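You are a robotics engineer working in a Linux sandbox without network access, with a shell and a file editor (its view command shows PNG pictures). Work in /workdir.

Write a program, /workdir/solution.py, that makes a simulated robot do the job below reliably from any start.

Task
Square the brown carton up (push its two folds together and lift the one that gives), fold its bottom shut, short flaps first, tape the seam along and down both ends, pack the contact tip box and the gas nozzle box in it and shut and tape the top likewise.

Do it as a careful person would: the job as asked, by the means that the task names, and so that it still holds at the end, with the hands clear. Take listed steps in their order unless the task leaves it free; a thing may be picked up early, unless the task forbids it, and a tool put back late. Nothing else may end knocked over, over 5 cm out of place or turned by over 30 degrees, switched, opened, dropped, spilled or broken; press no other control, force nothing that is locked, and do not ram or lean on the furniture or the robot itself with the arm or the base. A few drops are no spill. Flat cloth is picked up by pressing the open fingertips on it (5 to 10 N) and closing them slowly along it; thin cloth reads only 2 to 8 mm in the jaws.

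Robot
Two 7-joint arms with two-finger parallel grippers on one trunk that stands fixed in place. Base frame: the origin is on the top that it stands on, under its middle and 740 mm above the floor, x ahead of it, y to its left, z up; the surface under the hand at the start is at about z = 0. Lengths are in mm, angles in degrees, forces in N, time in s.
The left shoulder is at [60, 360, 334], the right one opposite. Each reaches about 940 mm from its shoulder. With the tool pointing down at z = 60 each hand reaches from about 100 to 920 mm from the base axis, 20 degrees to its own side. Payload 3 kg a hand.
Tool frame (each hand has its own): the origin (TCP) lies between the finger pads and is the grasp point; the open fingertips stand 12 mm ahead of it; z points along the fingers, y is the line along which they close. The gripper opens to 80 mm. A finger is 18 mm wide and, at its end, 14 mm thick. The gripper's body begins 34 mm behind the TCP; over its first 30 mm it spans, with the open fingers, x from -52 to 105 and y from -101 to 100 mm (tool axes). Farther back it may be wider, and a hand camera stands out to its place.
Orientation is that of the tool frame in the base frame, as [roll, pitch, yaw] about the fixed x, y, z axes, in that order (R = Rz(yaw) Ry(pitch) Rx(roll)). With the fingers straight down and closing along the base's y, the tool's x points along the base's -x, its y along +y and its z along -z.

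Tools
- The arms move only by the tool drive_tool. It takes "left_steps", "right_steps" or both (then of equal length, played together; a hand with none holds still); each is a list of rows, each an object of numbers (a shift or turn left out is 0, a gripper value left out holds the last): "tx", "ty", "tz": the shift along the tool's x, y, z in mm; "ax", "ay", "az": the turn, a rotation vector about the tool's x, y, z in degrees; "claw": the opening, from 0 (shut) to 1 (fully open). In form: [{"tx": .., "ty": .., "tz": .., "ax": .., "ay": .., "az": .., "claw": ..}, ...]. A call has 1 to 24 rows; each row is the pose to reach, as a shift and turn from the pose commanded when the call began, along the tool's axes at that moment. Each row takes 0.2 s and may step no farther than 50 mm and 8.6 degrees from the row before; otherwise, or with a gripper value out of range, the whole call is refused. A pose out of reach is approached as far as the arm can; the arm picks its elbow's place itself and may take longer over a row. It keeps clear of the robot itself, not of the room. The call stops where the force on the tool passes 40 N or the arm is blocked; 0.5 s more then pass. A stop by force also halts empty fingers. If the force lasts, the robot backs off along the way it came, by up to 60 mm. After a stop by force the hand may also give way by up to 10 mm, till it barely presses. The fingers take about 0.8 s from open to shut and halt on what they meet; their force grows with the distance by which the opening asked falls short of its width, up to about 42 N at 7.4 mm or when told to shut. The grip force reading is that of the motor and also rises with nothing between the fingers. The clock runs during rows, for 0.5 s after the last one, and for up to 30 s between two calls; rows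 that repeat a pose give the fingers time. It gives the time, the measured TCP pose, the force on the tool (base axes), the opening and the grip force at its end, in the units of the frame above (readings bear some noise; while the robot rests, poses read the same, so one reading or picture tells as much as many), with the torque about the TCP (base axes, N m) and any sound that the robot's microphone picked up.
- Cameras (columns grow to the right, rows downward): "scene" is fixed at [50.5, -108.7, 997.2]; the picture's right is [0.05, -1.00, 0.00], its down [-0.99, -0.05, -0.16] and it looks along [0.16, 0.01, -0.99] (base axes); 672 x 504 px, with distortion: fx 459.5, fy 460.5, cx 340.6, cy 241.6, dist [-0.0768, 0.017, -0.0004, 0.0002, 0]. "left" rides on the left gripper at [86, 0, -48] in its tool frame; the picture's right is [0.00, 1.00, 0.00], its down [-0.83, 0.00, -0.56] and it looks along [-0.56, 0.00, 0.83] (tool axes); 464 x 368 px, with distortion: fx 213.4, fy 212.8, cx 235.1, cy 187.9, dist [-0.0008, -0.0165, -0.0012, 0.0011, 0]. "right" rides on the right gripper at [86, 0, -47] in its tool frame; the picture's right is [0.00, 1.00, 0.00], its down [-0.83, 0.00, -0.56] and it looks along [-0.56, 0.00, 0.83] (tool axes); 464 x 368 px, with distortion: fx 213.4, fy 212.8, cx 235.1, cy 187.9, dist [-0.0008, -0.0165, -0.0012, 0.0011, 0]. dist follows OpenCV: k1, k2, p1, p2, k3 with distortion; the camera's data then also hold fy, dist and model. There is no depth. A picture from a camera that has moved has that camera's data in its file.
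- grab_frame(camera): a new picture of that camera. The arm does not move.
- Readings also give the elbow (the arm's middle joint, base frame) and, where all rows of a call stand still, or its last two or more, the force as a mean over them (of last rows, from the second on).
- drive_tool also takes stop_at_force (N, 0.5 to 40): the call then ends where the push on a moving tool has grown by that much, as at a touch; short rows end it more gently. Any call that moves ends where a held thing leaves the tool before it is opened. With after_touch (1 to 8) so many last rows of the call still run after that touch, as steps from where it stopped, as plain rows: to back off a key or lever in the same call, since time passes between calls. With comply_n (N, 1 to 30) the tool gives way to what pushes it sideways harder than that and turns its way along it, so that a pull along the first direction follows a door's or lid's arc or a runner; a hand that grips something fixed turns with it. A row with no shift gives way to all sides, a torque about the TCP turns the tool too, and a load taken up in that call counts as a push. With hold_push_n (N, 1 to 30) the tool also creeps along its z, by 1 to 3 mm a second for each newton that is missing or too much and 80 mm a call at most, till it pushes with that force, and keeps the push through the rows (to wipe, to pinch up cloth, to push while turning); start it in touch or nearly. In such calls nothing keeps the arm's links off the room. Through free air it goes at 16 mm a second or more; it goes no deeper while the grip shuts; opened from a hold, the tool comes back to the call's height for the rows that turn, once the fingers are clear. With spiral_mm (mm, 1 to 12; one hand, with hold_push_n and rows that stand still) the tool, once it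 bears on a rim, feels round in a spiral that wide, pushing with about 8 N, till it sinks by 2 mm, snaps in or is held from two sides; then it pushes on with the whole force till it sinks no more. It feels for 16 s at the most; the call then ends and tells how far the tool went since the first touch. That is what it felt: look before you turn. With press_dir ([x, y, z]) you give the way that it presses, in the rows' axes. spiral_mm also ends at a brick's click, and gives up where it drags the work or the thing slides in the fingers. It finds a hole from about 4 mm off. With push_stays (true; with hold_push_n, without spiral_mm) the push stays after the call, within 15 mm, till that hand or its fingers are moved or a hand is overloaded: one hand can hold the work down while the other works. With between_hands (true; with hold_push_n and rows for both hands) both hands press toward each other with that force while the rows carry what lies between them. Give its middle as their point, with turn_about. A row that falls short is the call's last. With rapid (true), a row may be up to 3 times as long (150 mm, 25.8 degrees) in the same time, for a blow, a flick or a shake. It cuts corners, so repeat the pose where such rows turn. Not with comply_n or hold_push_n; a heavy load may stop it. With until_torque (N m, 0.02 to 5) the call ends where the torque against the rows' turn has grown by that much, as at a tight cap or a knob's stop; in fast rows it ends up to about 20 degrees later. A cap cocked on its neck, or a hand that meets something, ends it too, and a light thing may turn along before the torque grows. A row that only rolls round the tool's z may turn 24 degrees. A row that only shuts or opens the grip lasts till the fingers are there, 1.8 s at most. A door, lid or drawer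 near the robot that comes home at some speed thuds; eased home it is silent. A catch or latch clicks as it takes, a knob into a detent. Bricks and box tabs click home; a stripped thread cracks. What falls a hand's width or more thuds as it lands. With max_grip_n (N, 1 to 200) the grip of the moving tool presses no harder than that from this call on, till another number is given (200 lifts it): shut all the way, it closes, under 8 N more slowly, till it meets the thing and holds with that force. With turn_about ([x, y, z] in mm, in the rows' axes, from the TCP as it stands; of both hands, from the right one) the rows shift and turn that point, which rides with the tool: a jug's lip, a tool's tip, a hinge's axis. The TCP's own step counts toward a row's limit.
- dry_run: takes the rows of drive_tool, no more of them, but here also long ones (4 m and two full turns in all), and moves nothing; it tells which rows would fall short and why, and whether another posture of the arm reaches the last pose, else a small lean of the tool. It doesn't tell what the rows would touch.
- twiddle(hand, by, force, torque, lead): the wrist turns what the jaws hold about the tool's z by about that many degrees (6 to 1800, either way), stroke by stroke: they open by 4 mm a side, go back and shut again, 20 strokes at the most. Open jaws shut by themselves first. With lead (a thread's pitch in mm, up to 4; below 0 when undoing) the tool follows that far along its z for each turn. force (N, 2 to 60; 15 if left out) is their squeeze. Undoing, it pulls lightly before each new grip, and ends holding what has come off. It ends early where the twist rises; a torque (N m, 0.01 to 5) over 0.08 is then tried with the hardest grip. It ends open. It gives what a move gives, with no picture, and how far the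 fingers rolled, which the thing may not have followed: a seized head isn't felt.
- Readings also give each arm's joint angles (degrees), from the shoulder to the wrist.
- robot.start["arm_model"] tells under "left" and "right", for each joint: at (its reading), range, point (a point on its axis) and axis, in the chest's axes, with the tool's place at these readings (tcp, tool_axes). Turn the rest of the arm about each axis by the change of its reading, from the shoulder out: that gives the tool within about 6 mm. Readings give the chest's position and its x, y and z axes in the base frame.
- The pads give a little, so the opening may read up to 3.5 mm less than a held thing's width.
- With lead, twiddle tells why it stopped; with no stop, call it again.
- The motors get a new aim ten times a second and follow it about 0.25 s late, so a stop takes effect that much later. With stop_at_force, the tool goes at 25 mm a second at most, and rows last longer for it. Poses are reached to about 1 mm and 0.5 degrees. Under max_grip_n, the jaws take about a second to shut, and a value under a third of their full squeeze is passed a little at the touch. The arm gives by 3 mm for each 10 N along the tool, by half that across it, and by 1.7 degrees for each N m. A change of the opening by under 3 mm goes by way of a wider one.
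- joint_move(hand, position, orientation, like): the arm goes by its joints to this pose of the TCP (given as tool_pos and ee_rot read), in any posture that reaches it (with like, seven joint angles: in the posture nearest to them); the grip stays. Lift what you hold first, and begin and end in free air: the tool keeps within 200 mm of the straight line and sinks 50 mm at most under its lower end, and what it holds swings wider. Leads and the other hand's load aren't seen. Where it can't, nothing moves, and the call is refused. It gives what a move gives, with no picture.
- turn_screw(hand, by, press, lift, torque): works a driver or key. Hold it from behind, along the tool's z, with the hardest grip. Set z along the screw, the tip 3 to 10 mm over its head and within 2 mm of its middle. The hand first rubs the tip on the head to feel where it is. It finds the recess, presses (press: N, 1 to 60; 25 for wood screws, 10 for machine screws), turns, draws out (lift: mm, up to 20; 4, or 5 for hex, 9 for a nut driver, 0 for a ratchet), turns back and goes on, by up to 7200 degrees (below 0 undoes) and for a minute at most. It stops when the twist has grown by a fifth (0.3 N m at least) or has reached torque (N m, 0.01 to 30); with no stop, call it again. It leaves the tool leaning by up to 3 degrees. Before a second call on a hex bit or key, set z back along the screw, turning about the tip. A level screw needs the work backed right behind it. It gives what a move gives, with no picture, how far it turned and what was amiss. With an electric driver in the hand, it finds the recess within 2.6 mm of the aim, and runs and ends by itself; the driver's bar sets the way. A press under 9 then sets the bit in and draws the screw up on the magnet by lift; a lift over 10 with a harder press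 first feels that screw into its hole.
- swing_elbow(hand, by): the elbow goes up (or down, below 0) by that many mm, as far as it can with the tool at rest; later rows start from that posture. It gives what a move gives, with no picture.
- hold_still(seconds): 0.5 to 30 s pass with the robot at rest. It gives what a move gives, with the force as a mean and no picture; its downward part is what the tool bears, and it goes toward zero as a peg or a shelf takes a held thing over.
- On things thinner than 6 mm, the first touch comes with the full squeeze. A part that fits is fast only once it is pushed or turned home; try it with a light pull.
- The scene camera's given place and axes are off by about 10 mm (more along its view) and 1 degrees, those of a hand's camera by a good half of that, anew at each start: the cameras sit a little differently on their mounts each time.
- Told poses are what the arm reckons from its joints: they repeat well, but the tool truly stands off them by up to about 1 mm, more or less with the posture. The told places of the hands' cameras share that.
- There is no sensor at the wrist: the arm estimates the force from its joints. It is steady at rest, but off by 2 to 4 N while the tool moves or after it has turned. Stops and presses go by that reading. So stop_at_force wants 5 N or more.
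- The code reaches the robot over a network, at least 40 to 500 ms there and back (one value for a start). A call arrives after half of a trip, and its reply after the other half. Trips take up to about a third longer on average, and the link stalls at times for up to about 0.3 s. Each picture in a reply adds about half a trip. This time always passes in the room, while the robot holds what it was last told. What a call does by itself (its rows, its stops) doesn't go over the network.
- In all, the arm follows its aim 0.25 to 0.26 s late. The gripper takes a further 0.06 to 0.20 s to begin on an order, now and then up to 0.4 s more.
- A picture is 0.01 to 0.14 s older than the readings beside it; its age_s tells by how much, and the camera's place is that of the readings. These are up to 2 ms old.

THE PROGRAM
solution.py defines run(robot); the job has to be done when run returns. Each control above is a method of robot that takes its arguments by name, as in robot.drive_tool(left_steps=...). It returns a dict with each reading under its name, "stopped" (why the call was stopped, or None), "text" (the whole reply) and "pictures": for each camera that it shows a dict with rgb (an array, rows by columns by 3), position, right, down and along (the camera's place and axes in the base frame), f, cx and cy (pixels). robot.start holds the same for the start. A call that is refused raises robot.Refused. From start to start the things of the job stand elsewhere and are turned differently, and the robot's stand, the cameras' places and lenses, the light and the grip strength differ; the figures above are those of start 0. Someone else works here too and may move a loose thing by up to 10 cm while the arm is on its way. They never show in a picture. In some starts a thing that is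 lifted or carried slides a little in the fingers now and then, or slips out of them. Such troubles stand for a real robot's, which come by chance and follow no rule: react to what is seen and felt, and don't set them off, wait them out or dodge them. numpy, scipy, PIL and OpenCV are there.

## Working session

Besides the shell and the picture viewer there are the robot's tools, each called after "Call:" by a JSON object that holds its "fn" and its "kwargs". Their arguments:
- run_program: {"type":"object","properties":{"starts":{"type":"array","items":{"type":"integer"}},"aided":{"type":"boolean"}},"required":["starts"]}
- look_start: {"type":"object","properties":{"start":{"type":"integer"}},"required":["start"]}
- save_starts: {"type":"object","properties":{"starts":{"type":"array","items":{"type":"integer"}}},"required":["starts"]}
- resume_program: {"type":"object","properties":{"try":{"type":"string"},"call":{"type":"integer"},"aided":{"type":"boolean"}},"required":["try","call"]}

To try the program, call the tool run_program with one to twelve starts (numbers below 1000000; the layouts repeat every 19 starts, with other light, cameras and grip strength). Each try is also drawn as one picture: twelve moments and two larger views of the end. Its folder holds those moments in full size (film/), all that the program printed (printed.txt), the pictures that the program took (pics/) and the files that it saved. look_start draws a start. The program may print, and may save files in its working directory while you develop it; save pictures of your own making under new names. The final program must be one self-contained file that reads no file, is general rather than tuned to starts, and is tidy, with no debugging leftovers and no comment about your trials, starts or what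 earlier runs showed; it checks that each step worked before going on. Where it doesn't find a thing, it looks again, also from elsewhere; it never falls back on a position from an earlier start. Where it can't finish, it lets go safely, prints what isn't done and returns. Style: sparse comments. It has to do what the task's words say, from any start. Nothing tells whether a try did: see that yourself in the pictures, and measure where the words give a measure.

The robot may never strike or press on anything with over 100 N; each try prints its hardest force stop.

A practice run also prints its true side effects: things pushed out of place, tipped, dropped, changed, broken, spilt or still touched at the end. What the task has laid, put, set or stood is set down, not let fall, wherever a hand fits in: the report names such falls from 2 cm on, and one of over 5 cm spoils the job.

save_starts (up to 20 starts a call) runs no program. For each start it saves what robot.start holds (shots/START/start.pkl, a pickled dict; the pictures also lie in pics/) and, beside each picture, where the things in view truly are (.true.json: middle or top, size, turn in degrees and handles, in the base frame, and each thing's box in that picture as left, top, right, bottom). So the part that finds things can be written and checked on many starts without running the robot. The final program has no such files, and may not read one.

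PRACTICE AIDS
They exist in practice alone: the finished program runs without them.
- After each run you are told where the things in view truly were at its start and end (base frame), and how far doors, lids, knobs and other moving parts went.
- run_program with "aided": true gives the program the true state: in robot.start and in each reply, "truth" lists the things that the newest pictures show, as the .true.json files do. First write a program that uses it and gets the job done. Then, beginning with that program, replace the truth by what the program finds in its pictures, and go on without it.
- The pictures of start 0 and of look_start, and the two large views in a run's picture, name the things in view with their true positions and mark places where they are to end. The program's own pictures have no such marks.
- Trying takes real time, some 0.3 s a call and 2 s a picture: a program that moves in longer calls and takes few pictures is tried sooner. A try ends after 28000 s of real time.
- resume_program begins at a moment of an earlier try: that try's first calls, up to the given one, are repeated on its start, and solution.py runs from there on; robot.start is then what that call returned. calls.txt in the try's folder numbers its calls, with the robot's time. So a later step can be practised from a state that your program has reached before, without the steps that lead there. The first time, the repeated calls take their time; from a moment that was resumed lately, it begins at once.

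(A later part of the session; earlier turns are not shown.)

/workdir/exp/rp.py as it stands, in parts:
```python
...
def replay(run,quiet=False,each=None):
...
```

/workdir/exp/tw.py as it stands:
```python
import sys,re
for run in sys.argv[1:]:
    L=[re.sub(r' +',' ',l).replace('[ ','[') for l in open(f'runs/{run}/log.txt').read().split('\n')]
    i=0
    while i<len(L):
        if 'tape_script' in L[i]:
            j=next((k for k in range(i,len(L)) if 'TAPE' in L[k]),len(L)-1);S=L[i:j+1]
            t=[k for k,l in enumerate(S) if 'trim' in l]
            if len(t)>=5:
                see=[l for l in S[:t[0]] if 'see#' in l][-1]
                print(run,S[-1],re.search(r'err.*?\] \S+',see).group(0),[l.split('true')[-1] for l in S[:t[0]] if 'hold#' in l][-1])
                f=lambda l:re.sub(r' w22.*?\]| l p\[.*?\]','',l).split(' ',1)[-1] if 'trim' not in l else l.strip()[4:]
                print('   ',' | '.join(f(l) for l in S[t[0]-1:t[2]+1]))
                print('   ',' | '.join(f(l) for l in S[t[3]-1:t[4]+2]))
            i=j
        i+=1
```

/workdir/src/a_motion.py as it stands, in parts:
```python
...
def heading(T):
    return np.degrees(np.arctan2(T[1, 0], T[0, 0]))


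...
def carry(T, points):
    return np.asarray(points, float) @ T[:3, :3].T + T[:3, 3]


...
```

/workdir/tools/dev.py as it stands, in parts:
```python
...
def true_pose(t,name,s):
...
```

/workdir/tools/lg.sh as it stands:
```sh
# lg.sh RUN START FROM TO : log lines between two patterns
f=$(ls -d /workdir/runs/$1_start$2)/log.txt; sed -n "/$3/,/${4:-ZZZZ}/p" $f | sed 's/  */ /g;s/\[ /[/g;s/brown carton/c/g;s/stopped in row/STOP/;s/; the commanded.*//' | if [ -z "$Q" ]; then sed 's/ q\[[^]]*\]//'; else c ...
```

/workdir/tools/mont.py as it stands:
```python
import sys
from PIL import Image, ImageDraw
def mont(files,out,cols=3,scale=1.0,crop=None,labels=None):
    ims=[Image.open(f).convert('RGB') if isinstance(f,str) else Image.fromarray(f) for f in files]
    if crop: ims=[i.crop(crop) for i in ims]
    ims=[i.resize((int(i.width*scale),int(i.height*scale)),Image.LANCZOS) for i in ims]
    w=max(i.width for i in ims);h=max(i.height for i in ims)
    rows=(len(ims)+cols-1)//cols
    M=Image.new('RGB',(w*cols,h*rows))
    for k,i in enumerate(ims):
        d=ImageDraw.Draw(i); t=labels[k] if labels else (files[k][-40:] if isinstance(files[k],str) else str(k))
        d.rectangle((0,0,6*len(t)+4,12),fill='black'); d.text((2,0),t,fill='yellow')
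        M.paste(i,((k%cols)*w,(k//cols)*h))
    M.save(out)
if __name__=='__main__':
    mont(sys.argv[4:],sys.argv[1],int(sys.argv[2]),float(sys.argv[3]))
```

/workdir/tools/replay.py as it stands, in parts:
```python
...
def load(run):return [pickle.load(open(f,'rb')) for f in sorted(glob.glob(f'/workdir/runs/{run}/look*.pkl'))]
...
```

Call:
{"fn": "run_program", "kwargs": {"starts": [45,46,38,44,58,55], "aided": true}}

```text
start 45: the program did not end by itself; ended at 1492 s after 853 calls; force stops 0; side effects: carton front top is still touched; tape gun is still touched; picture: runs/047_start45/film.png
truly, at the start (base frame, mm): contact tip box middle [154.0, -220.0, 14.0], turned 167.0 degrees; brown carton inside top [196.0, 168.0, 74.0], turned 21.0 degrees; gas nozzle box middle [101.0, -29.0, 18.0], turned -88.0 degrees; red tape gun middle [246.0, 475.0, 29.0], turned 180.0 degrees; brown carton back top flap middle [283.0, 331.0, 11.0], turned to 0.0 degrees (shut 90.0, open 0.0); brown carton back wall middle [312.0, 255.0, 11.0], turned to 178.0 degrees (shut 90.0, open 0.0); brown carton right bottom flap middle [368.0, 194.0, 4.0], turned to -0.0 degrees (shut 90.0, open 0.0); brown carton back bottom flap middle [342.0, 180.0, 11.0], turned to 0.0 degrees (shut 90.0, open 0.0); brown carton left top flap middle [126.0, 266.0, 8.0], turned to 0.0 degrees (shut 90.0, open 0.0)
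truly, at the end (base frame, mm): brown carton middle [209.0, 129.0, 47.0], turned 90.0 degrees; brown carton front top flap middle [245.0, 129.0, 93.0], turned to 90.2 degrees (shut 90.0, open 0.0); red tape gun middle [281.0, 63.0, 242.0], turned 92.0 degrees; brown carton left top flap middle [281.0, 63.0, 89.0], turned to 90.0 degrees (shut 90.0, open 0.0); brown carton right top flap middle [281.0, 195.0, 89.0], turned to 90.0 degrees (shut 90.0, open 0.0); brown carton back top flap middle [317.0, 129.0, 93.0], turned to 90.3 degrees (shut 90.0, open 0.0); brown carton left wall middle [281.0, 27.0, 47.0], turned to 89.8 degrees (shut 90.0, open 0.0); brown carton right wall middle [281.0, 231.0, 47.0], turned to 89.8 degrees (shut 90.0, open 0.0); brown carton back bottom flap middle [317.0, 129.0, 2.0], turned to 90.0 degrees (shut 90.0, open 0.0); brown carton back wall middle [353.0, 129.0, 47.0], turned to 90.2 degrees (shut 90.0, open 0.0); leaflet middle [-225.0, 150.0, 128.0], turned 90.0 degrees; fixture plate middle [65.0, 150.0, -270.0], turned 90.0 degrees
truly, parts that move: brown carton back top flap turns from 90 (shut) to 0 (open) degrees: 0 at the start, 0 to 90.4 on the way, 90.3 at the end; brown carton back wall turns from 90 (shut) to 0 (open) degrees: 178 at the start, 47.1 to 178 on the way, 90.2 at the end; brown carton right bottom flap turns from 90 (shut) to 0 (open) degrees: -0 at the start, -0 to 106.5 on the way, 89.7 at the end; brown carton back bottom flap turns from 90 (shut) to 0 (open) degrees: 0 at the start, -0.5 to 90.3 on the way, 90 at the end; brown carton left top flap turns from 90 (shut) to 0 (open) degrees: 0 at the start, 0 to 105.1 on the way, 90 at the end; brown carton right wall turns from 90 (shut) to 0 (open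) degrees: 2 at the start, 2 to 132.9 on the way, 89.8 at the end; brown carton front bottom flap turns from 90 (shut) to 0 (open) degrees: 0 at the start, -1 to 90.3 on the way, 90 at the end; brown carton front top flap turns from 90 (shut) to 0 (open) degrees: 0 at the start, -0.4 to 90.3 on the way, 90.2 at the end

start 46: the program ran to its end; ended at 1217 s after 693 calls; force stops 1, the hardest at 40 N; side effects: none; picture: runs/047_start46/film.png
truly, at the start (base frame, mm): contact tip box middle [357.0, 13.0, 14.0], turned 70.0 degrees; brown carton inside top [59.0, -186.0, 74.0], turned -84.0 degrees; gas nozzle box middle [130.0, 36.0, 18.0], turned 38.0 degrees; leaflet middle [555.0, -158.0, 128.0], turned -104.0 degrees; red tape gun middle [139.0, -520.0, 29.0], turned 3.0 degrees; brown carton back top flap middle [195.0, -312.0, 11.0], turned to 0.0 degrees (shut 90.0, open 0.0); brown carton back wall middle [114.0, -321.0, 11.0], turned to 178.0 degrees (shut 90.0, open 0.0); brown carton left top flap middle [172.0, -143.0, 8.0], turned to 0.0 degrees (shut 90.0, open 0.0); brown carton front top flap middle [180.0, -173.0, 2.0], turned to 0.0 degrees (shut 90.0, open 0.0); brown carton back bottom flap middle [34.0, -330.0, 11.0], turned to 0.0 degrees (shut 90.0, open 0.0)
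truly, at the end (base frame, mm): brown carton middle [339.0, 116.0, 47.0], turned -92.0 degrees; leaflet middle [569.0, -221.0, 128.0], turned -114.0 degrees; drive roller box middle [695.0, 400.0, 16.0], turned -90.0 degrees
truly, parts that move: brown carton back top flap turns from 90 (shut) to 0 (open) degrees: 0 at the start, -0.8 to 90.3 on the way, 90.2 at the end; brown carton back wall turns from 90 (shut) to 0 (open) degrees: 178 at the start, 46.5 to 178 on the way, 90.2 at the end; brown carton left top flap turns from 90 (shut) to 0 (open) degrees: 0 at the start, -0.9 to 105.8 on the way, 89.9 at the end; brown carton front top flap turns from 90 (shut) to 0 (open) degrees: 0 at the start, 0 to 90.3 on the way, 90.3 at the end; brown carton back bottom flap turns from 90 (shut) to 0 (open) degrees: 0 at the start, -1.2 to 90.3 on the way, 89.8 at the end; brown carton left wall turns from 90 (shut) to 0 (open) degrees: 2 at the start, 2 to 133.5 on the way, 89.8 at the end; brown carton front bottom flap turns from 90 (shut) to 0 (open) degrees: 0 at the start, -0.8 to 90.3 on the way, 90 at the end; brown carton left bottom flap turns from 90 (shut) to 0 (open) degrees: 0 at the start, 0 to 106.5 on the way, 89.7 at the end
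TROUBLE could not turn the carton over
TROUBLE the right arm ran into something

start 38: the program ran to its end; ended at 929 s after 485 calls; force stops 0; side effects: none; picture: runs/047_start38/film.png
truly, at the start (base frame, mm): brown carton middle [163.0, -194.0, 2.0], turned -65.0 degrees; contact tip box middle [228.0, 131.0, 14.0], turned -118.0 degrees; brown carton inside top [127.0, -211.0, 74.0], turned -65.0 degrees; gas nozzle box middle [312.0, 36.0, 18.0], turned 96.0 degrees; leaflet middle [545.0, -143.0, 128.0], turned -84.0 degrees; red tape gun middle [150.0, -508.0, 29.0], turned -9.0 degrees; brown carton back wall middle [222.0, -321.0, 11.0], turned to 178.0 degrees (shut 90.0, open 0.0); brown carton back top flap middle [296.0, -286.0, 11.0], turned to 0.0 degrees (shut 90.0, open 0.0); brown carton back bottom flap middle [149.0, -356.0, 11.0], turned to 0.0 degrees (shut 90.0, open 0.0); brown carton front top flap middle [236.0, -160.0, 2.0], turned to 0.0 degrees (shut 90.0, open 0.0)
truly, at the end (base frame, mm): brown carton middle [215.0, 132.0, 117.0], turned -90.0 degrees; contact tip box middle [595.0, -483.0, 14.0], turned -90.0 degrees; brown carton inside top [287.0, 131.0, 156.0], turned -90.0 degrees; gas nozzle box middle [444.0, -481.0, 18.0], turned 0.0 degrees; red tape gun middle [544.0, 326.0, 29.0], turned 116.0 degrees; leaflet middle [563.0, -169.0, 128.0], turned -88.0 degrees; brown carton left bottom flap middle [287.0, 197.0, 158.0], turned to 89.8 degrees (shut 90.0, open 0.0); brown carton left wall middle [287.0, 233.0, 117.0], turned to 89.6 degrees (shut 90.0, open 0.0); drive roller box middle [695.0, 400.0, 16.0], turned -90.0 degrees; brown carton back bottom flap middle [323.0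, 130.0, 162.0], turned to 89.8 degrees (shut 90.0, open 0.0); brown carton back wall middle [359.0, 130.0, 117.0], turned to 90.4 degrees (shut 90.0, open 0.0)
truly, parts that move: brown carton back wall turns from 90 (shut) to 0 (open) degrees: 178 at the start, 46.3 to 178 on the way, 90.4 at the end; brown carton back top flap turns from 90 (shut) to 0 (open) degrees: 0 at the start, -0.2 to 1.9 on the way, 0.9 at the end; brown carton back bottom flap turns from 90 (shut) to 0 (open) degrees: 0 at the start, -1.3 to 90.3 on the way, 89.8 at the end; brown carton front top flap turns from 90 (shut) to 0 (open) degrees: 0 at the start, -0.3 to 3.1 on the way, 0.5 at the end; brown carton right top flap turns from 90 (shut) to 0 (open) degrees: -0 at the start, -0.1 to -0 on the way, -0.1 at the end; brown carton left top flap turns from 90 (shut) to 0 (open) degrees: 0 at the start, 0 to 0 on the way, 0 at the end; brown carton left wall turns from 90 (shut) to 0 (open) degrees: 2 at the start, 2 to 133.7 on the way, 89.6 at the end; brown carton front bottom flap turns from 90 (shut) to 0 (open) degrees: 0 at the start, -0.9 to 90.3 on the way, 90.1 at the end
TROUBLE the left arm ran into something
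TROUBLE the arms cannot follow the planned move

start 44: the program ran to its end; ended at 1132 s after 652 calls; force stops 0; side effects: none; picture: runs/047_start44/film.png
truly, at the start (base frame, mm): brown carton middle [207.0, -212.0, 2.0], turned -116.0 degrees; contact tip box middle [120.0, 59.0, 14.0], turned 112.0 degrees; brown carton inside top [172.0, -194.0, 74.0], turned -116.0 degrees; gas nozzle box middle [283.0, -13.0, 18.0], turned -110.0 degrees; leaflet middle [556.0, -264.0, 128.0], turned -79.0 degrees; brown carton back top flap middle [219.0, -373.0, 11.0], turned to 0.0 degrees (shut 90.0, open 0.0); brown carton left top flap middle [290.0, -219.0, 8.0], turned to 0.0 degrees (shut 90.0, open 0.0); red tape gun middle [144.0, -545.0, 29.0], turned 13.0 degrees; brown carton front top flap middle [280.0, -248.0, 2.0], turned to 0.0 degrees (shut 90.0, open 0.0); brown carton left wall middle [220.0, -185.0, 8.0], turned to 2.0 degrees (shut 90.0, open 0.0)
truly, at the end (base frame, mm): leaflet middle [556.0, -264.0, 128.0], turned -79.0 degrees; drive roller box middle [695.0, 300.0, 16.0], turned -90.0 degrees
truly, parts that move: brown carton back top flap turns from 90 (shut) to 0 (open) degrees: 0 at the start, -0.6 to 90.3 on the way, 90.3 at the end; brown carton left top flap turns from 90 (shut) to 0 (open) degrees: 0 at the start, 0 to 105.7 on the way, 89.9 at the end; brown carton front top flap turns from 90 (shut) to 0 (open) degrees: 0 at the start, 0 to 90.3 on the way, 90.3 at the end; brown carton left wall turns from 90 (shut) to 0 (open) degrees: 2 at the start, 2 to 133.4 on the way, 89.8 at the end; brown carton back wall turns from 90 (shut) to 0 (open) degrees: 178 at the start, 46.6 to 178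 on the way, 90.2 at the end; brown carton left bottom flap turns from 90 (shut) to 0 (open) degrees: 0 at the start, 0 to 106.4 on the way, 89.7 at the end; brown carton front bottom flap turns from 90 (shut) to 0 (open) degrees: 0 at the start, -0.9 to 90.3 on the way, 90 at the end; brown carton back bottom flap turns from 90 (shut) to 0 (open) degrees: 0 at the start, -1.4 to 90.3 on the way, 90 at the end

start 58: the program ran to its end; ended at 1295 s after 664 calls; force stops 0; side effects: none; picture: runs/047_start58/film.png
truly, at the start (base frame, mm): brown carton middle [248.0, 112.0, 2.0], turned 87.0 degrees; contact tip box middle [249.0, -139.0, 14.0], turned 136.0 degrees; brown carton inside top [287.0, 109.0, 74.0], turned 87.0 degrees; gas nozzle box middle [96.0, -111.0, 18.0], turned 31.0 degrees; brown carton back bottom flap middle [336.0, 247.0, 11.0], turned to 0.0 degrees (shut 90.0, open 0.0); brown carton back wall middle [255.0, 251.0, 11.0], turned to 178.0 degrees (shut 90.0, open 0.0); brown carton front bottom flap middle [329.0, 107.0, 2.0], turned to 0.0 degrees (shut 90.0, open 0.0); brown carton left bottom flap middle [323.0, 77.0, 8.0], turned to 0.0 degrees (shut 90.0, open 0.0); brown carton back top flap middle [174.0, 255.0, 11.0], turned to 0.0 degrees (shut 90.0, open 0.0); brown carton left wall middle [246.0, 81.0, 8.0], turned to 2.0 degrees (shut 90.0, open 0.0)
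truly, at the end (base frame, mm): brown carton middle [200.0, 124.0, 47.0], turned 91.0 degrees
truly, parts that move: brown carton back bottom flap turns from 90 (shut) to 0 (open) degrees: 0 at the start, -0.8 to 90.4 on the way, 90.1 at the end; brown carton back wall turns from 90 (shut) to 0 (open) degrees: 178 at the start, 46.6 to 178 on the way, 90.2 at the end; brown carton front bottom flap turns from 90 (shut) to 0 (open) degrees: 0 at the start, -1.4 to 90.3 on the way, 90.2 at the end; brown carton left bottom flap turns from 90 (shut) to 0 (open) degrees: 0 at the start, 0 to 105.7 on the way, 89.8 at the end; brown carton back top flap turns from 90 (shut) to 0 (open) degrees: 0 at the start, -0.1 to 90.3 on the way, 90.2 at the end; brown carton left wall turns from 90 (shut) to 0 (open) degrees: 2 at the start, 2 to 133.4 on the way, 89.8 at the end; brown carton front top flap turns from 90 (shut) to 0 (open) degrees: 0 at the start, -0.4 to 90.3 on the way, 90.3 at the end; brown carton left top flap turns from 90 (shut) to 0 (open) degrees: 0 at the start, 0 to 103.9 on the way, 89.9 at the end

start 55: the program ran to its end; ended at 1119 s after 632 calls; force stops 0; side effects: none; picture: runs/047_start55/film.png
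truly, at the start (base frame, mm): brown carton middle [353.0, 46.0, 2.0], turned 163.0 degrees; contact tip box middle [297.0, -134.0, 14.0], turned -72.0 degrees; brown carton inside top [365.0, 84.0, 74.0], turned 163.0 degrees; gas nozzle box middle [420.0, -169.0, 18.0], turned 137.0 degrees; brown carton left bottom flap middle [405.0, 111.0, 8.0], turned to 0.0 degrees (shut 90.0, open 0.0); brown carton front bottom flap middle [377.0, 124.0, 2.0], turned to 0.0 degrees (shut 90.0, open 0.0); brown carton left wall middle [382.0, 37.0, 8.0], turned to 2.0 degrees (shut 90.0, open 0.0); brown carton left top flap middle [359.0, -37.0, 8.0], turned to 0.0 degrees (shut 90.0, open 0.0); brown carton back bottom flap middle [244.0, 166.0, 11.0], turned to 0.0 degrees (shut 90.0, open 0.0); brown carton front top flap middle [329.0, -31.0, 2.0], turned to 0.0 degrees (shut 90.0, open 0.0)
truly, at the end (base frame, mm): brown carton middle [217.0, 133.0, 48.0], turned 90.0 degrees; brown carton right top flap middle [289.0, 199.0, 89.0], turned to 89.9 degrees (shut 90.0, open 0.0); red tape gun middle [311.0, 403.0, 29.0], turned 162.0 degrees
truly, parts that move: brown carton left bottom flap turns from 90 (shut) to 0 (open) degrees: 0 at the start, 0 to 105.6 on the way, 89.7 at the end; brown carton front bottom flap turns from 90 (shut) to 0 (open) degrees: 0 at the start, -1.8 to 90.3 on the way, 89.9 at the end; brown carton left wall turns from 90 (shut) to 0 (open) degrees: 2 at the start, 2 to 134.2 on the way, 89.8 at the end; brown carton left top flap turns from 90 (shut) to 0 (open) degrees: 0 at the start, 0 to 105 on the way, 89.9 at the end; brown carton back bottom flap turns from 90 (shut) to 0 (open) degrees: 0 at the start, -1 to 90.3 on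 the way, 89.9 at the end; brown carton front top flap turns from 90 (shut) to 0 (open) degrees: 0 at the start, -0.4 to 90.3 on the way, 90.3 at the end; brown carton back wall turns from 90 (shut) to 0 (open) degrees: 178 at the start, 45.8 to 178 on the way, 90.2 at the end; brown carton back top flap turns from 90 (shut) to 0 (open) degrees: 0 at the start, -0.6 to 90.3 on the way, 90.2 at the end
```

```bash
cd /workdir; cat > tools/ov.sh <<'E'
for d in /workdir/runs/$1_start*; do echo "## ${d##*start}"; grep -E "=====|TAPE|TROUBLE|FAIL|in carton|cpu|Stopped|The carton|Error|LOST|slide_script" $d/log.txt | grep -v "104 -104" | sed -E 's/===== (.*) [0-9]+:[0-9]+:[0-9]+/\1/;s/ +/ /g;s/\[ /[/g;s/find the things 0|choose the work place [0-9]+|bring the tape gun over [0-9]+//;s/the //g' | cut -c1-${2:-80} | tr '\n' ';'; echo; done
E
bash tools/ov.sh 047; python3 exp/tw.py 047_start{45,55,58} | sed 's/lag//g;s/heard://g' | cut -c1-330 | head -36
```

```text
## 38
;;;make room 105;square carton 172;stand it bottom up 272;fold bottom 317; see#19 brown c bottom up s 0.17 0.43 LOST err [2. 0.8] 1.1 [54. 54. 0. -0.] ske;tape bottom 436; > slide_script ['right', 0, 0] 14 r[-13 41 89 119 -46 68 4] m48 c94 0.1s;TROUBLE left arm ran into something ['go', 'tape', 'lay_tape', 'perform', 'enter;tape bottom 536; TAPE bottom up [64 -84]; > slide_script ['right', 0, 0] 14 r[37 -13 22 141 6 51 -38] m28 c102 0.1s; TAPE bottom up [64 -68]; > slide_script ['right', 0, 0] 14 r[43 -14 15 143 5 51 -38] m26 c102 0.1s;TROUBLE arms cannot follow planned move ['go', 'tape', 'lay_tape', 'perform'];Stopped: arms cannot follow planned move. Not done: tape bottom, stand it uprigh;cpu 66 MB 249;
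## 44
;;;make room 96;square carton 162;stand it bottom up 282;fold bottom 322;tape bottom 583; TAPE bottom up [64 64];stand it upright 717;pack boxes 763; in carton 55; in carton 104;fold top 835;tape top 939; TAPE upright [68 68];put tape gun back 1080;The carton is squared, packed, and taped at bottom and top.;cpu 77 MB 248;
## 45
;;;make room 33;square carton 104;stand it bottom up 188;fold bottom 220;tape bottom 327; TAPE bottom up [64 8]; TAPE bottom up [64 8]; > slide_script ['right', 0, 0] 14 r[44 -10 15 139 3 51 -38] m30 c102 0.1s; TAPE bottom up [64 8]; > slide_script ['right', 0, 0] 14 r[113 7 -48 122 6 54 -32] m44 c68 0.1s; TAPE bottom up [64 64];stand it upright 909;pack boxes 951; in carton 67; in carton 73;fold top 1029;tape top 1134; TAPE upright [26 24]; TAPE upright [26 68];
## 46
;;;make room 99;square carton 170;stand it bottom up 264;fold bottom 302;tape bottom 417; TAPE bottom up [64 64];stand it upright 553;567 FAIL l p[260 316 122] lag[0. 0. 0.] 0.0d F[0 1 3] w40 q[55 30 -78 167 68 100;568 FAIL l p[260 317 122] lag[0. 0. 0.] 0.0d F[-1 0 3] w40 q[55 30 -78 167 68 10;568 FAIL r p[272 -21 107] lag[0. 0. 0.] 0.0d F[2 0 -3] w40 q[75 14 -35 160 118 7;594 FAIL l p[260 316 122] lag[0. 0. 0.] 0.0d F[0 1 4] w40 q[54 30 -78 167 69 100;596 FAIL l p[260 316 122] lag[0. 0. 0.] 0.0d F[0 0 3] w40 q[54 30 -78 167 69 100;596 FAIL r p[272 -21 107] lag[0. 0. 0.] 0.0d F[0 1 -3] w40 q[75 14 -36 160 118 7;622 FAIL l p[260 318 123] lag[0. 0. 0.] 0.0d F[0 1 3] w40 q[54 30 -78 167 68 100;623 FAIL l p[260 318 122] lag[0. 0. 0.] 0.0d F[1 1 3] w40 q[54 30 -78 167 68 100;623 FAIL r p[273 -21 107] lag[0. 0. 0.] 0.0d F[0 1 -2] w40 q[76 14 -37 160 118 7;649 FAIL l p[260 315 122] lag[0. 0. 0.] 0.0d F[1 1 2] w40 q[55 30 -78 167 69 100;650 FAIL l p[260 315 122] lag[0. 0. 0.] 0.0d F[0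 1 2] w40 q[55 30 -78 167 69 99 ;650 FAIL r p[272 -21 107] lag[0. 0. 0.] 0.0d F[1 1 -2] w40 q[75 14 -36 160 118 7;TROUBLE could not turn carton over ['go', '<lambda>', 'turn_over'];stand it upright 678;pack boxes 725; in carton 58; in carton 87;fold top 816; see#54 brown c upright s 0.05 0.00 LOST err [1.1 1.9] -0.1 [53. 52. -0. 1.] ske;tape top 936; TAPE upright [68 68];put tape gun back 1080;TROUBLE right arm ran into something ['go', 'return_gun', 'shift', 'put', 'perfo; hold#70 0.31 LOST true [-22.6 3.6 -45.9] 45;put tape gun back 1154; hold#76 0.45 LOST true [-7.6 -1. -21.8] 18;The carton is squared, packed, and taped at bottom and top.;cpu 103 MB 249;
## 55
;;;make room 34;square carton 108;stand it bottom up 182;fold bottom 218;tape bottom 332; TAPE bottom up [64 8]; > slide_script ['right', 0, 0] 14 r[106 7 -41 121 5 54 -32] m43 c66 0.1s; TAPE bottom up [64 8]; > slide_script ['right', 0, 0] 14 r[108 6 -42 122 5 54 -32] m44 c70 0.0s; TAPE bottom up [64 64];stand it upright 744;pack boxes 789; in carton 62; in carton 71;fold top 866;tape top 982; TAPE upright [68 68];put tape gun back 1111;The carton is squared, packed, and taped at bottom and top.;cpu 71 MB 249;
## 58
;;;make room 38;square carton 84;stand it bottom up 182;fold bottom 219;tape bottom 351; > slide_script ['right', 0, 0] 14 r[-14 36 90 122 -40 64 4] m46 c84 0.0s; see#23 brown c bottom up s 0.04 0.00 LOST err [0. 1.] -0.0 [86. 86. 46. 45.] sk; TAPE bottom up [64 26]; TAPE bottom up [64 28]; > slide_script ['right', 0, 0] 14 r[34 -15 26 143 8 51 -38] m26 c98 0.1s; TAPE bottom up [64 66];stand it upright 868; see#48 brown c bottom up s 0.15 0.22 LOST err [0.9 1.1] 0.0 [90. 90. 90. 90.] s;pack boxes 915; in carton 49; in carton 104;fold top 1009;tape top 1126; TAPE upright [68 68];put tape gun back 1282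;The carton is squared, packed, and taped at bottom and top.;cpu 85 MB 249;
047_start45  TAPE bottom up [64 8] err [-0.9 5.5] 1.1  [0.9 0.2 -0. ] -0
    [0.1 0.7 -0.5] 1.3d F[3 4 -3] rip |  [-1.4 0. 0. ] | [0.3 1.3 -0.1] 1.4d F[2 4 -3]  |  [-2. 0. 0.] | [0. 1.7 -0. ] 1.4d F[2 3 -3]  | [0. 1.7 0.1] 1.4d F[2 3 -3]  | [0. 1.7 0.1] 1.4d F[1 3 -3]  | [0.4 0.7 0.6] 1.3d F[1 2 -6]  | [0. -0.1 0.4] 0.0d F[2 -1 -3]  | [0.2 0.5 2.4] 1.3d F[2 3 2] w23 q[22 -11 -4 132 15 120 -152]  |  [
    [-0.9 0.3 0.8] 0.9d F[0 -3 2] w24 q[44 54 10 63 34 134 -70] rip |  [3. 0. -0.6] | [-1. -0. 1.1] 0.9d F[-1 -3 2] w25 q[44 53 9 65 34 133 -72]  |  [8. 0. -0.6] | [-1. -0.6 1.3] 1.2d F[-1 -3 2] w29 q[45 55 7 66 33 131 -74] rip
047_start45  TAPE bottom up [64 8] err [-1.5 5.8] 0.7  [1.3 0.3 0.4] -1
    [-0. 1.1 0. ] 1.2d F[1 5 -3] rip |  [-1.5 0. 0. ] | [0.2 1.6 0.4] 1.2d F[1 5 -4]  |  [-2.3 0. 0. ] | [0. 1.3 -0.2] 1.2d F[1 4 -4]  | [0. 1.3 -0.2] 1.2d F[1 4 -4]  | [0. 1.3 -0.2] 1.2d F[1 4 -4]  | [0.1 0.6 0. ] 1.1d F[2 4 -6] rip, rip | [0.3 -0.1 0.7] 0.3d F[0 2 -1]  | [0.8 1.1 1.9] 1.3d F[-1 7 4] w23 q[22 -11 -4 132 15 120 
    [-0.1 0.1 1.1] 1.1d F[0 1 3] w24 q[43 55 12 61 34 134 -68] rip, rip |  [2.7 0. -1. ] | [-0.5 -0.2 0.6] 1.2d F[-1 -1 3] w25 q[43 55 12 63 33 133 -70] rip |  [7.7 0. -1. ] | [-1.2 -0.2 0.6] 1.5d F[-2 1 2] w29 q[44 56 9 65 33 131 -73] 
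047_start45  TAPE bottom up [64 8] err [-0.8 5.1] 0.7  [1.2 -0.3 -0.4] -0
    [0.4 1.4 0.6] 1.3d F[-1 3 -1] rip |  [-0.7 0. 0. ] | [0.6 1.1 0.4] 1.3d F[-1 3 -2]  |  [-1.7 0. 0. ] | [-0.3 1.2 0.5] 1.3d F[0 4 -1]  | [-0.3 1.1 0.5] 1.3d F[-1 4 -1]  | [-0.3 1.1 0.5] 1.3d F[0 4 -1]  | [0.3 0.2 -0.2] 1.4d F[0 4 -3] rip | [-0.4 -0.1 0.5] 0.2d F[0 1 -2]  | [0.6 1.5 2.2] 1.2d F[-1 4 9] w23 q[32 -10 -12 130 14 
    [-0.6 -2. 2.6] 0.5d F[-2 -10 8] w24 q[50 55 3 60 36 137 -74] rip |  [0.7 0. -0.7] | [-0.4 -3.7 3.7] 0.4d F[-2 -16 11] w24 q[50 55 3 60 36 136 -74]  |  [1. 0. -0.7] | [-0.9 -3.9 3.4] 0.8d F[-3 -15 9] w29 q[50 57 3 60 35 134 -75] 
047_start45  TAPE bottom up [64 64] err [-0.8 4.1] 0.7  [1. -0. -1.3] 2
    [0.1 0.5 0.1] 1.1d F[2 4 -3] rip |  [-2.4 0. 0. ] | [-0.1 1.2 0.6] 1.1d F[1 4 -4]  |  [-3.8 0. 0. ] | [0.2 1.4 -0.2] 1.2d F[2 4 -4]  | [0.1 1.3 -0.1] 1.1d F[2 4 -4]  | [0.1 1.3 -0.1] 1.1d F[2 4 -4]  | [0.2 0.9 0.1] 1.0d F[1 3 -4] w23 q[31 -14 -30 139 7 116 -185] rip | [0.3 0.2 0.6] 0.4d F[1 1 -1]  | [-0.3 1. 2.2] 1.4d F[0 6 
    [-0.2 -0. -0. ] 0.2d F[0 0 -5] rip |  [-0.3 0. -0.7] | [0.2 -1.4 0.5] 0.6d F[0 -5 -3] rip |  [0.8 0. -0.7] | [-0.1 -1.8 1.2] 0.7d F[0 -6 -3] rip
047_start45  TAPE upright [26 24] err [0.8 0.2] -0.1  [0.4 -0.3 -1.3] 2
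    [-0.3 1.2 -0.3] 1.2d F[2 3 -2] rip |  [-1.3 0. 0. ] | [0.1 1.4 0.1] 1.2d F[1 3 -2] snap, rip |  [-2.3 0. 0. ] | [-0.1 1.2 -0. ] 1.3d F[1 4 -4]  | [-0.2 1.2 -0. ] 1.3d F[1 4 -3]  | [-0.2 1.1 -0. ] 1.3d F[1 4 -3]  | [0.2 0.6 -0.2] 1.1d F[2 3 -4] snap, rip | [-0.4 0.1 0.2] 0.3d F[0 1 -2]  | [1.2 -0.6 2.7] 0.3d F[2 1 9]  |  [-2.
    [-0.4 -1.6 0.2] 0.6d F[0 -5 -1] rip, rip |  [-1.2 0. -0.3] | [-0.2 -2.8 2.7] 0.5d F[-1 -12 7]  |  [0.2 0. -0.3] | [0.2 -0.6 -0.5] 0.7d F[-1 -3 -3] 
047_start45  TAPE upright [26 68] err [0.6 0.3] 0.3  [1.1 -0.1 -0.7] 1
    [0.2 1.4 0.1] 1.3d F[2 4 -3] rip |  [-0.7 0. 0. ] | [0.6 0.7 0.3] 1.4d F[2 3 -4] snap, rip |  [-1.8 0. 0. ] | [-0.2 0.9 0.5] 1.4d F[3 3 -4]  | [-0.2 0.9 0.4] 1.4d F[3 3 -4]  | [-0.2 0.9 0.4] 1.4d F[2 3 -4]  | [0.3 0.8 -0.5] 1.2d F[2 3 -4]  | [-0. 0.1 0.3] 0.2d F[2 2 -3]  | [0.8 -0.2 3. ] 0.3d F[1 3 12]  |  [-1.8 0. -0. ]
    [0.1 -1.4 0.7] 0.8d F[0 -5 -1] rip, rip |  [-1.1 0. -0. ] | [-0.2 -0.1 -1.2] 1.5d F[1 -2 -5] rip |  [-0.2 0. -0. ] | [0.2 -1. -0.8] 1.3d F[1 -3 -3] rip
047_start55  TAPE bottom up [64 8] err [-2.6 9.8] 1.6  [0.2 -0.2 -0.2] 1
    [-0.1 1.9 -0.1] 1.8d F[2 3 -6]  |  [1.1 0. 0. ] | [0.2 1.2 -0.1] 1.6d F[2 2 -6]  |  [1.1 0. 0. ] | [0.2 1.2 -0.1] 1.6d F[2 2 -6]  | [0.1 2.1 0.2] 1.8d F[1 3 -6]  | [0.5 2.1 -0.3] 2.1d F[2 4 -5]  | [-0.5 1.9 -0. ] 1.9d F[2 1 -8] rip, rip | [-0.4 0.7 0.2] 0.2d F[2 -2 -6]  | [0.7 2. 3. ] 2.3d F[2 4 7]  |  [1.1 0. 0.1]
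    [-0.5 -3. 4.7] 1.1d F[4 -15 14] w23 q[49 52 2 66 40 134 -73] rip |  [3.6 0. 0.1] | [-0.6 -4.3 6. ] 1.1d F[4 -20 15] w24 q[49 52 2 67 40 134 -73]  |  [4.7 0. 0.1] | [-1.3 -4.4 5.4] 2.2d F[4 -21 15] w27 q[50 54 0 67 40 132 -74] 
047_start55  TAPE bottom up [64 8] err [-2.1 8.1] 0.8  [1.2 0.3 -0.3] 0
    [-0.1 1.4 -0. ] 2.0d F[1 2 -5] rip |  [1.2 0. 0. ] | [0.2 1.2 -0. ] 1.6d F[1 0 -6]  |  [1.1 0. 0. ] | [0.2 1.3 -0. ] 1.6d F[1 0 -6]  | [0.2 1.3 -0. ] 1.6d F[1 0 -6]  | [0.2 1.3 -0. ] 1.6d F[1 0 -6]  | [-0.1 1.1 -0.7] 1.6d F[1 0 -7] rip, rip | [0.2 -0.4 -0.1] 0.0d F[1 -3 -5]  | [0.8 0.2 3.3] 0.6d F[2 -2 8]  |  [1.1 0. 0.3]
    [-0.4 -2.5 4.2] 1.9d F[2 -16 13] rip |  [5.3 0. 0.3] | [-0.8 -4.6 5.7] 1.8d F[2 -20 16] w23 q[52 53 -2 64 42 136 -73]  |  [7.3 0. 0.3] | [-1.5 -4.4 5.6] 2.8d F[2 -20 15] w26 q[52 56 -1 64 41 134 -74] 
047_start55  TAPE bottom up [64 64] err [-3.4 9. ] 1.2  [0.5 0. -0.1] 0
    [0.2 1.8 -0.1] 1.7d F[0 4 -7] rip |  [0.8 0. 0. ] | [0.5 1.4 -0.1] 1.5d F[0 2 -7]  |  [0.7 0. 0. ] | [0.5 1.5 -0.1] 1.5d F[0 1 -7]  | [0.5 1.5 -0.1] 1.5d F[0 2 -7]  | [0.5 1.5 -0.1] 1.5d F[0 2 -7]  | [-0.1 1.6 -0.4] 1.4d F[0 0 -9] rip, rip | [-0.2 -0.2 -0. ] 0.2d F[1 -2 -5]  | [1. -0.2 3.1] 0.5d F[0 0 6]  |  [0.7 0. 0.1]
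    [-0.5 -2. 0.4] 0.7d F[1 -8 0] rip, rip |  [1.2 0. 0.1] | [0.1 -1.5 -0.1] 1.2d F[0 -7 -2]  |  [1.2 0. 0.1] | [0.9 -1.5 -0.6] 1.2d F[0 -7 -2] rip
047_start55  TAPE upright [68 68] err [-2. 5.6] 0.2  [0.3 -0.2 0.1] 0
    [0.3 1.2 -0. ] 1.6d F[0 1 -5] rip |  [0. 0. 0.] | [0.3 1.2 -0.1] 1.6d F[0 2 -5]  |  [0. 0. 0.] | [0.3 1.1 -0.1] 1.6d F[0 1 -5]  | [0.3 1.1 -0.1] 1.6d F[0 2 -5]  | [0.3 1.1 -0.1] 1.6d F[0 2 -5]  | [0.4 1.5 -0.6] 1.5d F[1 -1 -7] rip, rip | [-0.3 -0.2 0.2] 0.1d F[0 -3 -5]  | [0.5 -0.1 2.1] 0.3d F[0 -4 4]  |  [0. 0. -0.9]
    [-0.2 -1.9 0.9] 0.9d F[1 -11 4] rip, rip |  [0.2 0. -0.9] | [-0.4 -0.7 -0.6] 1.6d F[1 -8 -1] rip |  [0.3 0. -0.9] | [-0.3 -0.7 -0.2] 1.6d F[3 -8 0] rip, snap, rip
047_start58  TAPE bottom up [64 26] err [0. 1.] -0.0  [0.9 0.4 -2.3] 2
    [0. 1.2 0.2] 1.3d F[3 2 -3] rip |  [-1.1 0. 0. ] | [0.3 1.9 0.5] 1.3d F[3 2 -2]  |  [-1.5 0. 0. ] | [-0.4 1.4 -0.2] 1.3d F[3 2 -2]  | [-0.4 1.3 -0.1] 1.3d F[3 2 -2]  | [-0.4 1.3 -0.1] 1.3d F[3 2 -3]  | [-0.2 1.3 -0.9] 1.1d F[4 4 -3] rip, rip | [0.2 0. 0.4] 0.3d F[3 0 -2]  | [0. -0. 3.2] 0.4d F[2 -1 7]  |  [-1.5 0. 0.3]
    [-0.2 -1. 1.4] 1.0d F[3 -4 -2] rip, rip |  [-0.7 0. 0.3] | [-0.3 -2.8 3.6] 0.2d F[4 -8 4]  |  [0.2 0. 0.3] | [0.5 -0.2 0.1] 0.4d F[2 2 -6] 
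047_start58  TAPE bottom up [64 28] err [-1. 5.9] 0.3  [0.6 0. -2.3] 3
    [0.1 0.9 0. ] 1.5d F[2 3 4]  |  [-0.7 0. 0. ] | [-0. 1.6 0. ] 1.5d F[2 3 4]  |  [-0.8 0. 0. ] | [-0. 1.7 0. ] 1.4d F[2 2 4]  | [-0. 0.6 0.3] 1.6d F[2 4 4]  | [0.4 1.4 0.2] 1.6d F[2 3 4]  | [0.3 1.5 -0.5] 1.4d F[2 4 2] rip, rip | [-0.1 0.4 -0.3] 0.2d F[3 0 2]  | [0.1 1.6 2. ] 1.7d F[2 4 10]  |  [-0.8 0. -0.9]
    [-0.6 -0.2 1.6] 1.1d F[1 -1 5] w24 q[64 55 -20 62 51 141 -78] rip, rip |  [4.2 0. -0.9] | [0. 0.3 1.3] 1.2d F[1 0 5] w25 q[66 55 -23 64 52 141 -81] rip |  [9.2 0. -0.9] | [-1. 0. 1.5] 1.5d F[2 1 6] w28 q[64 56 -19 66 48 137 -82] rip
```

```bash
cd /workdir; cat > exp/cp.py <<'E'
exec(open('/workdir/tools/replay.py').read())
class S:pass
for run in sys.argv[1:]:
    o=[];F0=None
    for f in sorted(glob.glob(f'/workdir/runs/{run}/look*.pkl')):
        d=pickle.load(open(f,'rb'))
        if d['stance'] not in RIM or d['flaps'].min()==0:continue
        s=S();s.stance=d['stance'];s.flaps=np.zeros(4);p=true_pose(d['truth'],CARTON,s)
        F=d['at'][CARTON];t=''
        if p is not None:D=inv(F)@p;t=f'({D[0,3]:.0f},{D[1,3]:.0f},{heading(D):.0f})'
        g=d['truth'].get(GUN)
        if g and d['held'].get('left')==GUN:
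            T=tr(d['now']['left_tool_pos']);T[:3,:3]=Rotation.from_euler('xyz',d['now']['left_ee_rot'],degrees=True).as_matrix()
            r=carry(inv(F)@T@inv(d['hold']['left']),ROLLER)
            if abs(r[1])<20:t+=f"R{r[0]:.0f} w{d['now']['left_grip_width']:.0f}"
        if t:o.append(f"{f[-7:-4]}{d['what'][:1]}{t}")
    print(run,*o)
E
python3 exp/cp.py 047_start{45,55,58,44} 046_start{39,51}
```

```text
047_start45 019w(1,1,-0) 020s(-2,2,-0) 021s(-2,2,-0) 022s(-2,2,-0)R160 w22 023s(-2,2,-0)R160 w22 024s(-5,1,-0)R72 w25 025s(-5,1,-0)R-87 w23 026s(-6,2,-0) 027s(-6,2,-0) 028w(-5,2,-0) 029s(-1,2,-0) 030s(-1,2,-0) 031s(-1,2,-0)R159 w22 032s(-1,2,-0)R159 w22 033s(-95,1,2)R66 w22 034s(-95,1,2)R-87 w23 037w(-95,1,2) 038w(-1,1,-0) 039s(-1,1,-0) 040s(-1,1,-0) 041s(-1,1,-0)R160 w22 042s(-1,1,-0)R160 w22 043s(-1,1,-0)R68 w22 044s(-1,1,-0)R-87 w22 046s(11,5,3) 047w(11,5,3) 048w(-0,1,0) 049s(-1,1,-0) 050s(-1,1,-0) 051s(-1,2,-0)R159 w22 052s(-1,2,-0)R159 w22 053s(-1,1,-0)R66 w22 054s(-1,1,-0)R-89 w22 056s(-0,2,0) 057w(0,2,-0) 058s(-1,2,-0) 074w(-0,0,-0) 075s(-1,0,0) 076s(-1,0,0) 077s(-1,1,0)R160 w22 078s(-1,1,0)R160 w22 079s(-1,1,0)R67 w22 080s(-1,1,0)R-87 w22 082s(-0,2,1) 083w(-0,2,0) 084s(-1,1,-0) 085s(-1,1,-0) 086s(-1,1,-0)R160 w22 087s(-1,1,-0)R160 w22 088s(-1,1,-0)R68 w22 089s(-0,1,-0)R-87 w22 091s(-0,2,0) 092w(-0,2,0) 093s(-1,1,0) 094s(-1,1,0) 095s(-0,1,0)R160 w22 096s(-0,1,0)R160 w22 097s(-0,1,0)R68 w22
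047_start55 019w(3,1,-0) 020s(0,1,-0) 021s(0,1,-0) 022s(0,1,-0)R162 w22 023s(0,1,-0)R162 w22 024s(-0,-0,-0)R73 w22 025s(-0,-1,-0)R-83 w22 026s(13,2,3) 027s(13,2,3) 028w(13,2,3) 029w(-0,1,0) 030s(0,1,0) 031s(-0,1,-0) 032s(0,1,0)R159 w22 033s(0,1,0)R159 w22 034s(0,0,-0)R72 w22 035s(0,-0,-0)R-82 w22 037s(15,3,4) 038w(15,3,4) 039w(0,0,0) 040s(0,0,-0) 041s(0,0,-0) 042s(0,0,-0)R161 w22 043s(0,0,-0)R161 w22 044s(0,-0,-0)R72 w22 045s(0,-0,-0)R-83 w22 047s(1,1,0) 048w(0,1,0) 049s(0,-0,-0) 065w(0,-1,-0) 066s(-1,-0,0) 067s(-1,-0,0) 068s(-1,-0,0)R160 w22 069s(-1,-0,0)R160 w22 070s(-1,1,0)R71 w22 071s(-1,1,0)R-84 w22 073s(-0,1,0) 074w(-0,1,0) 075s(-1,0,-0)
047_start58 018w(1,1,0) 019w(-1,1,0) 020s(-1,0,0) 021s(-1,0,0) 022s(-1,0,0)R160 w22 023s(-1,0,0)R160 w22 024s(-1,1,0)R69 w22 025s(-1,1,0)R-85 w22 026s(1,3,1) 027s(1,3,1) 028w(1,3,1) 029s(-1,1,-0) 030s(-1,1,-0) 031s(-1,1,0)R160 w22 032s(-1,1,0)R160 w22 033s(-98,-2,2)R70 w22 034s(-98,-2,2)R-85 w22 037w(-98,-2,2) 038w(-1,0,0) 039s(-1,1,-0) 040s(-1,1,-0) 041s(-1,1,-0)R160 w22 042s(-1,1,-0)R160 w22 043s(-1,1,-0)R72 w24 044s(-1,0,-0)R-87 w22 046s(-0,3,-0) 047w(-0,2,0) 048s(-1,1,-0) 064w(-1,0,0) 065s(-1,1,-0) 066s(-1,1,-0) 067s(-1,1,-0)R160 w22 068s(-1,1,-0)R160 w22 069s(-1,0,0)R70 w22 070s(-1,0,0)R-86 w22 072s(-0,1,0) 073w(-0,0,0) 074s(-1,0,0)
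047_start44 036w(3,2,-0) 037s(-1,1,-1) 038s(-1,1,-1) 039s(-1,1,-1)R160 w22 040s(-1,1,-1)R160 w22 041s(-1,0,-1)R70 w22 042s(-1,0,-1)R-84 w22 043s(-1,1,-0) 044s(-0,1,-0) 045w(-0,1,-0) 046s(-0,1,-0) 062w(1,1,-0) 063s(-0,1,-0) 064s(-0,1,-0) 065s(-0,1,-0)R160 w22 066s(-0,1,-0)R160 w22 067s(-1,1,-0)R71 w22 068s(-1,1,-0)R-83 w22 069s(0,2,0)R-148 w22 070s(0,2,0) 071w(0,2,0) 072s(-0,0,-0) 073s(-0,0,-0) 074s(-0,0,-0)
046_start39 018w(2,1,-0) 019s(-1,2,-0) 020s(-1,2,-0)R170 w22 021s(-1,2,-0)R170 w22 022s(-1,0,-0)R69 w23 023s(-1,1,-0)R-87 w23 024s(-1,2,-0) 025s(-1,2,-0) 026w(-1,1,0) 027s(-1,2,0) 043w(-1,1,0) 044s(-1,1,0) 045s(-1,1,0)R170 w22 046s(-1,1,0)R170 w22 047s(-1,1,0)R69 w22 048s(-0,1,0)R-86 w22 050s(0,2,1) 051w(0,2,1) 052s(-0,1,0) 053s(-0,1,0)R170 w22 054s(-0,1,0)R170 w22 055s(-0,1,0)R70 w22 056s(-0,1,0)R-86 w22 058s(-0,2,0) 059w(-0,2,0) 060s(-1,1,0) 061s(-1,1,0)R171 w22 062s(-1,1,0)R171 w22 063s(-1,1,0)R69 w22 064s(-1,1,0)R-87 w22 066s(-0,1,1) 067w(-0,2,0) 068s(-1,1,0) 069s(-1,1,0)R171 w22 070s(-1,1,0)R171 w22 071s(-1,2,0)R68 w22 072s(-1,2,0)R-87 w22
046_start51 019w(0,-1,0) 020s(-1,1,-0) 021s(-1,0,0)R171 w22 022s(-1,0,0)R171 w22 023s(-2,-0,0)R69 w22 024s(-2,-0,0)R-87 w22 025s(-1,1,0)R-155 w22 026s(-1,1,0) 027w(-1,1,0) 028s(-1,0,0) 044w(-0,0,-0) 045s(-0,0,-0) 046s(-0,0,-0)R170 w22 047s(-0,0,-0)R170 w22 048s(-0,-0,0)R69 w22 049s(-0,-0,0)R-85 w22 050s(-0,0,0)R-154 w22 051s(-1,0,0) 052w(-0,0,0) 053s(-1,-0,-0) 054s(-1,-0,-0)R170 w22 055s(-1,-0,-0)R170 w22 056s(-1,0,0)R68 w22 057s(-1,0,0)R-87 w22 059s(-1,0,0) 060w(-1,0,-0) 061s(-0,0,-0)
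```

```bash
cd /workdir; W=130 bash tools/lg.sh 047 55 "tape the bottom" "TAPE" | sed -n 10,62p | cut -d' ' -f2-
```

```text
hold#21 0.78 [0. 0. 0.] 0 true [1.7 -0.4 -0.1] 0
> tape_script [-10, 35] 5 l[24 -10 -32 141 0 114 -194] m15 c63 r[74 -12 -9 149 52 17 -74] m14 c8 4.7s
joint_move left [24. -10. -32. 141. -0. 114. -194.] it found no way there; nothing moved
hold#22 0.84 [0. 0. 0.] 0 true [0.2 -0.2 -0.2] 1
see#23 brown c bottom up s 0.64 0.83 [280.7 147.8] 92.8 err [-2.6 9.8] 1.6 [87. 86. 43. 34.] skew 2 89
r p[285 86 231] lag[-0.2 -0.5 -0.3] 0.2d F[-1 2 1] w80 
r p[286 86 199] lag[0.3 0.4 0.9] 0.2d F[-2 2 5] w80 
r p[285 86 188] lag[0.2 -0. 3.9] 0.4d F[0 2 9] w55 
r p[286 87 179] lag[0.9 0.6 6.4] 0.3d F[-2 0 18] w40 
l p[279 355 287] lag[0.1 0.5 0.1] 0.1d F[2 -2 -5] w22 
l p[280 337 287] lag[-0.1 1.9 -0.1] 1.8d F[2 3 -6] w22 
trim [1.1 0. 0. ]
l p[280 337 287] lag[0.2 1.2 -0.1] 1.6d F[2 2 -6] w22 
trim [1.1 0. 0. ]
l p[280 337 287] lag[0.2 1.2 -0.1] 1.6d F[2 2 -6] w22 
l p[280 337 287] lag[0.1 2.1 0.2] 1.8d F[1 3 -6] w22 
l p[280 335 286] lag[0.5 2.1 -0.3] 2.1d F[2 4 -5] w22 
l p[279 335 329] lag[-0.5 1.9 -0. ] 1.9d F[2 1 -8] w22 heard:rip, rip
l p[282 244 364] lag[-0.4 0.7 0.2] 0.2d F[2 -2 -6] w22 
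l p[283 229 365] lag[0.7 2. 3. ] 2.3d F[2 4 7] w22 
trim [1.1 0. 0.1]
l p[284 209 366] lag[0.5 0.3 3.6] 0.6d F[2 -1 10] w22 heard:rip
r p[218 126 212] lag[0.2 -0.1 0.3] 0.2d F[-1 0 -2] w40 
r p[217 126 186] lag[-0.4 -0.3 -0.7] 0.2d F[-3 1 -1] w80 
r p[218 127 178] lag[-0.1 0.5 5.7] 0.5d F[-4 -1 17] w80 
hold#24 0.78 [0. 0. 0.] 0 true [1. 0.5 0. ] 0
l p[291 -90 292] lag[-0.1 0.7 -0.5] 0.3d F[3 0 0] w22 heard:rip, rip, rip
hold#25 0.88 [0. 0. 0.] 0 true [0.7 1.3 -0.6] 1
l p[291 -136 259] lag[-0.5 -3. 4.7] 1.1d F[4 -15 14] w23 heard:rip
trim [3.6 0. 0.1]
l p[291 -135 254] lag[-0.6 -4.3 6. ] 1.1d F[4 -20 15] w24 
trim [4.7 0. 0.1]
l p[290 -134 225] lag[-1.3 -4.4 5.4] 2.2d F[4 -21 15] w27 
l p[292 -157 220] lag[-0.3 0.4 -0.5] 0.5d F[4 -2 -4] w22 
l p[291 -102 375] lag[0.1 0.2 -0.7] 0.4d F[2 -4 -6] w22 
r p[205 126 256] lag[0.3 0.1 -0.2] 0.1d F[-2 2 -2] w80 
hold#26 0.66 [-3.8 -0. 0.6] -1 true [-2.1 -0.3 -0. ] -1
> put_script ['left'] 14 l[-15 3 -6 156 -22 42 -20] m18 c59 0.0s
hold#27 0.88 [0. -0. -0.] -0 true [0.8 -0.5 -0.5] -0
l p[353 506 48] lag[-0.2 -0.1 0.2] 0.3d F[2 1 -4] w22 
l p[354 506 30] lag[0.9 0.2 1.3] 0.2d F[1 -1 0] w22 
l p[353 506 29] lag[-0.2 -0.1 0.3] 0.2d F[1 0 0] w46 
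l p[377 498 86] lag[-0.6 0.1 -0.1] 0.2d F[0 1 -4] w46 
l p[377 498 86] lag[-0.6 0.1 -0.1] 0.1d F[0 1 -2] w80 
r p[533 -402 400] lag[0.2 -0.5 -0.3] 0.3d F[0 2 -1] w80 
see#28 brown c bottom up slr 0.79 0.89 [281.3 151.6] 94.7 err [0.1 0.3] 0.1 [90. 90. 90. 90.] skew 0 90
TAPE bottom up [64 8]
```

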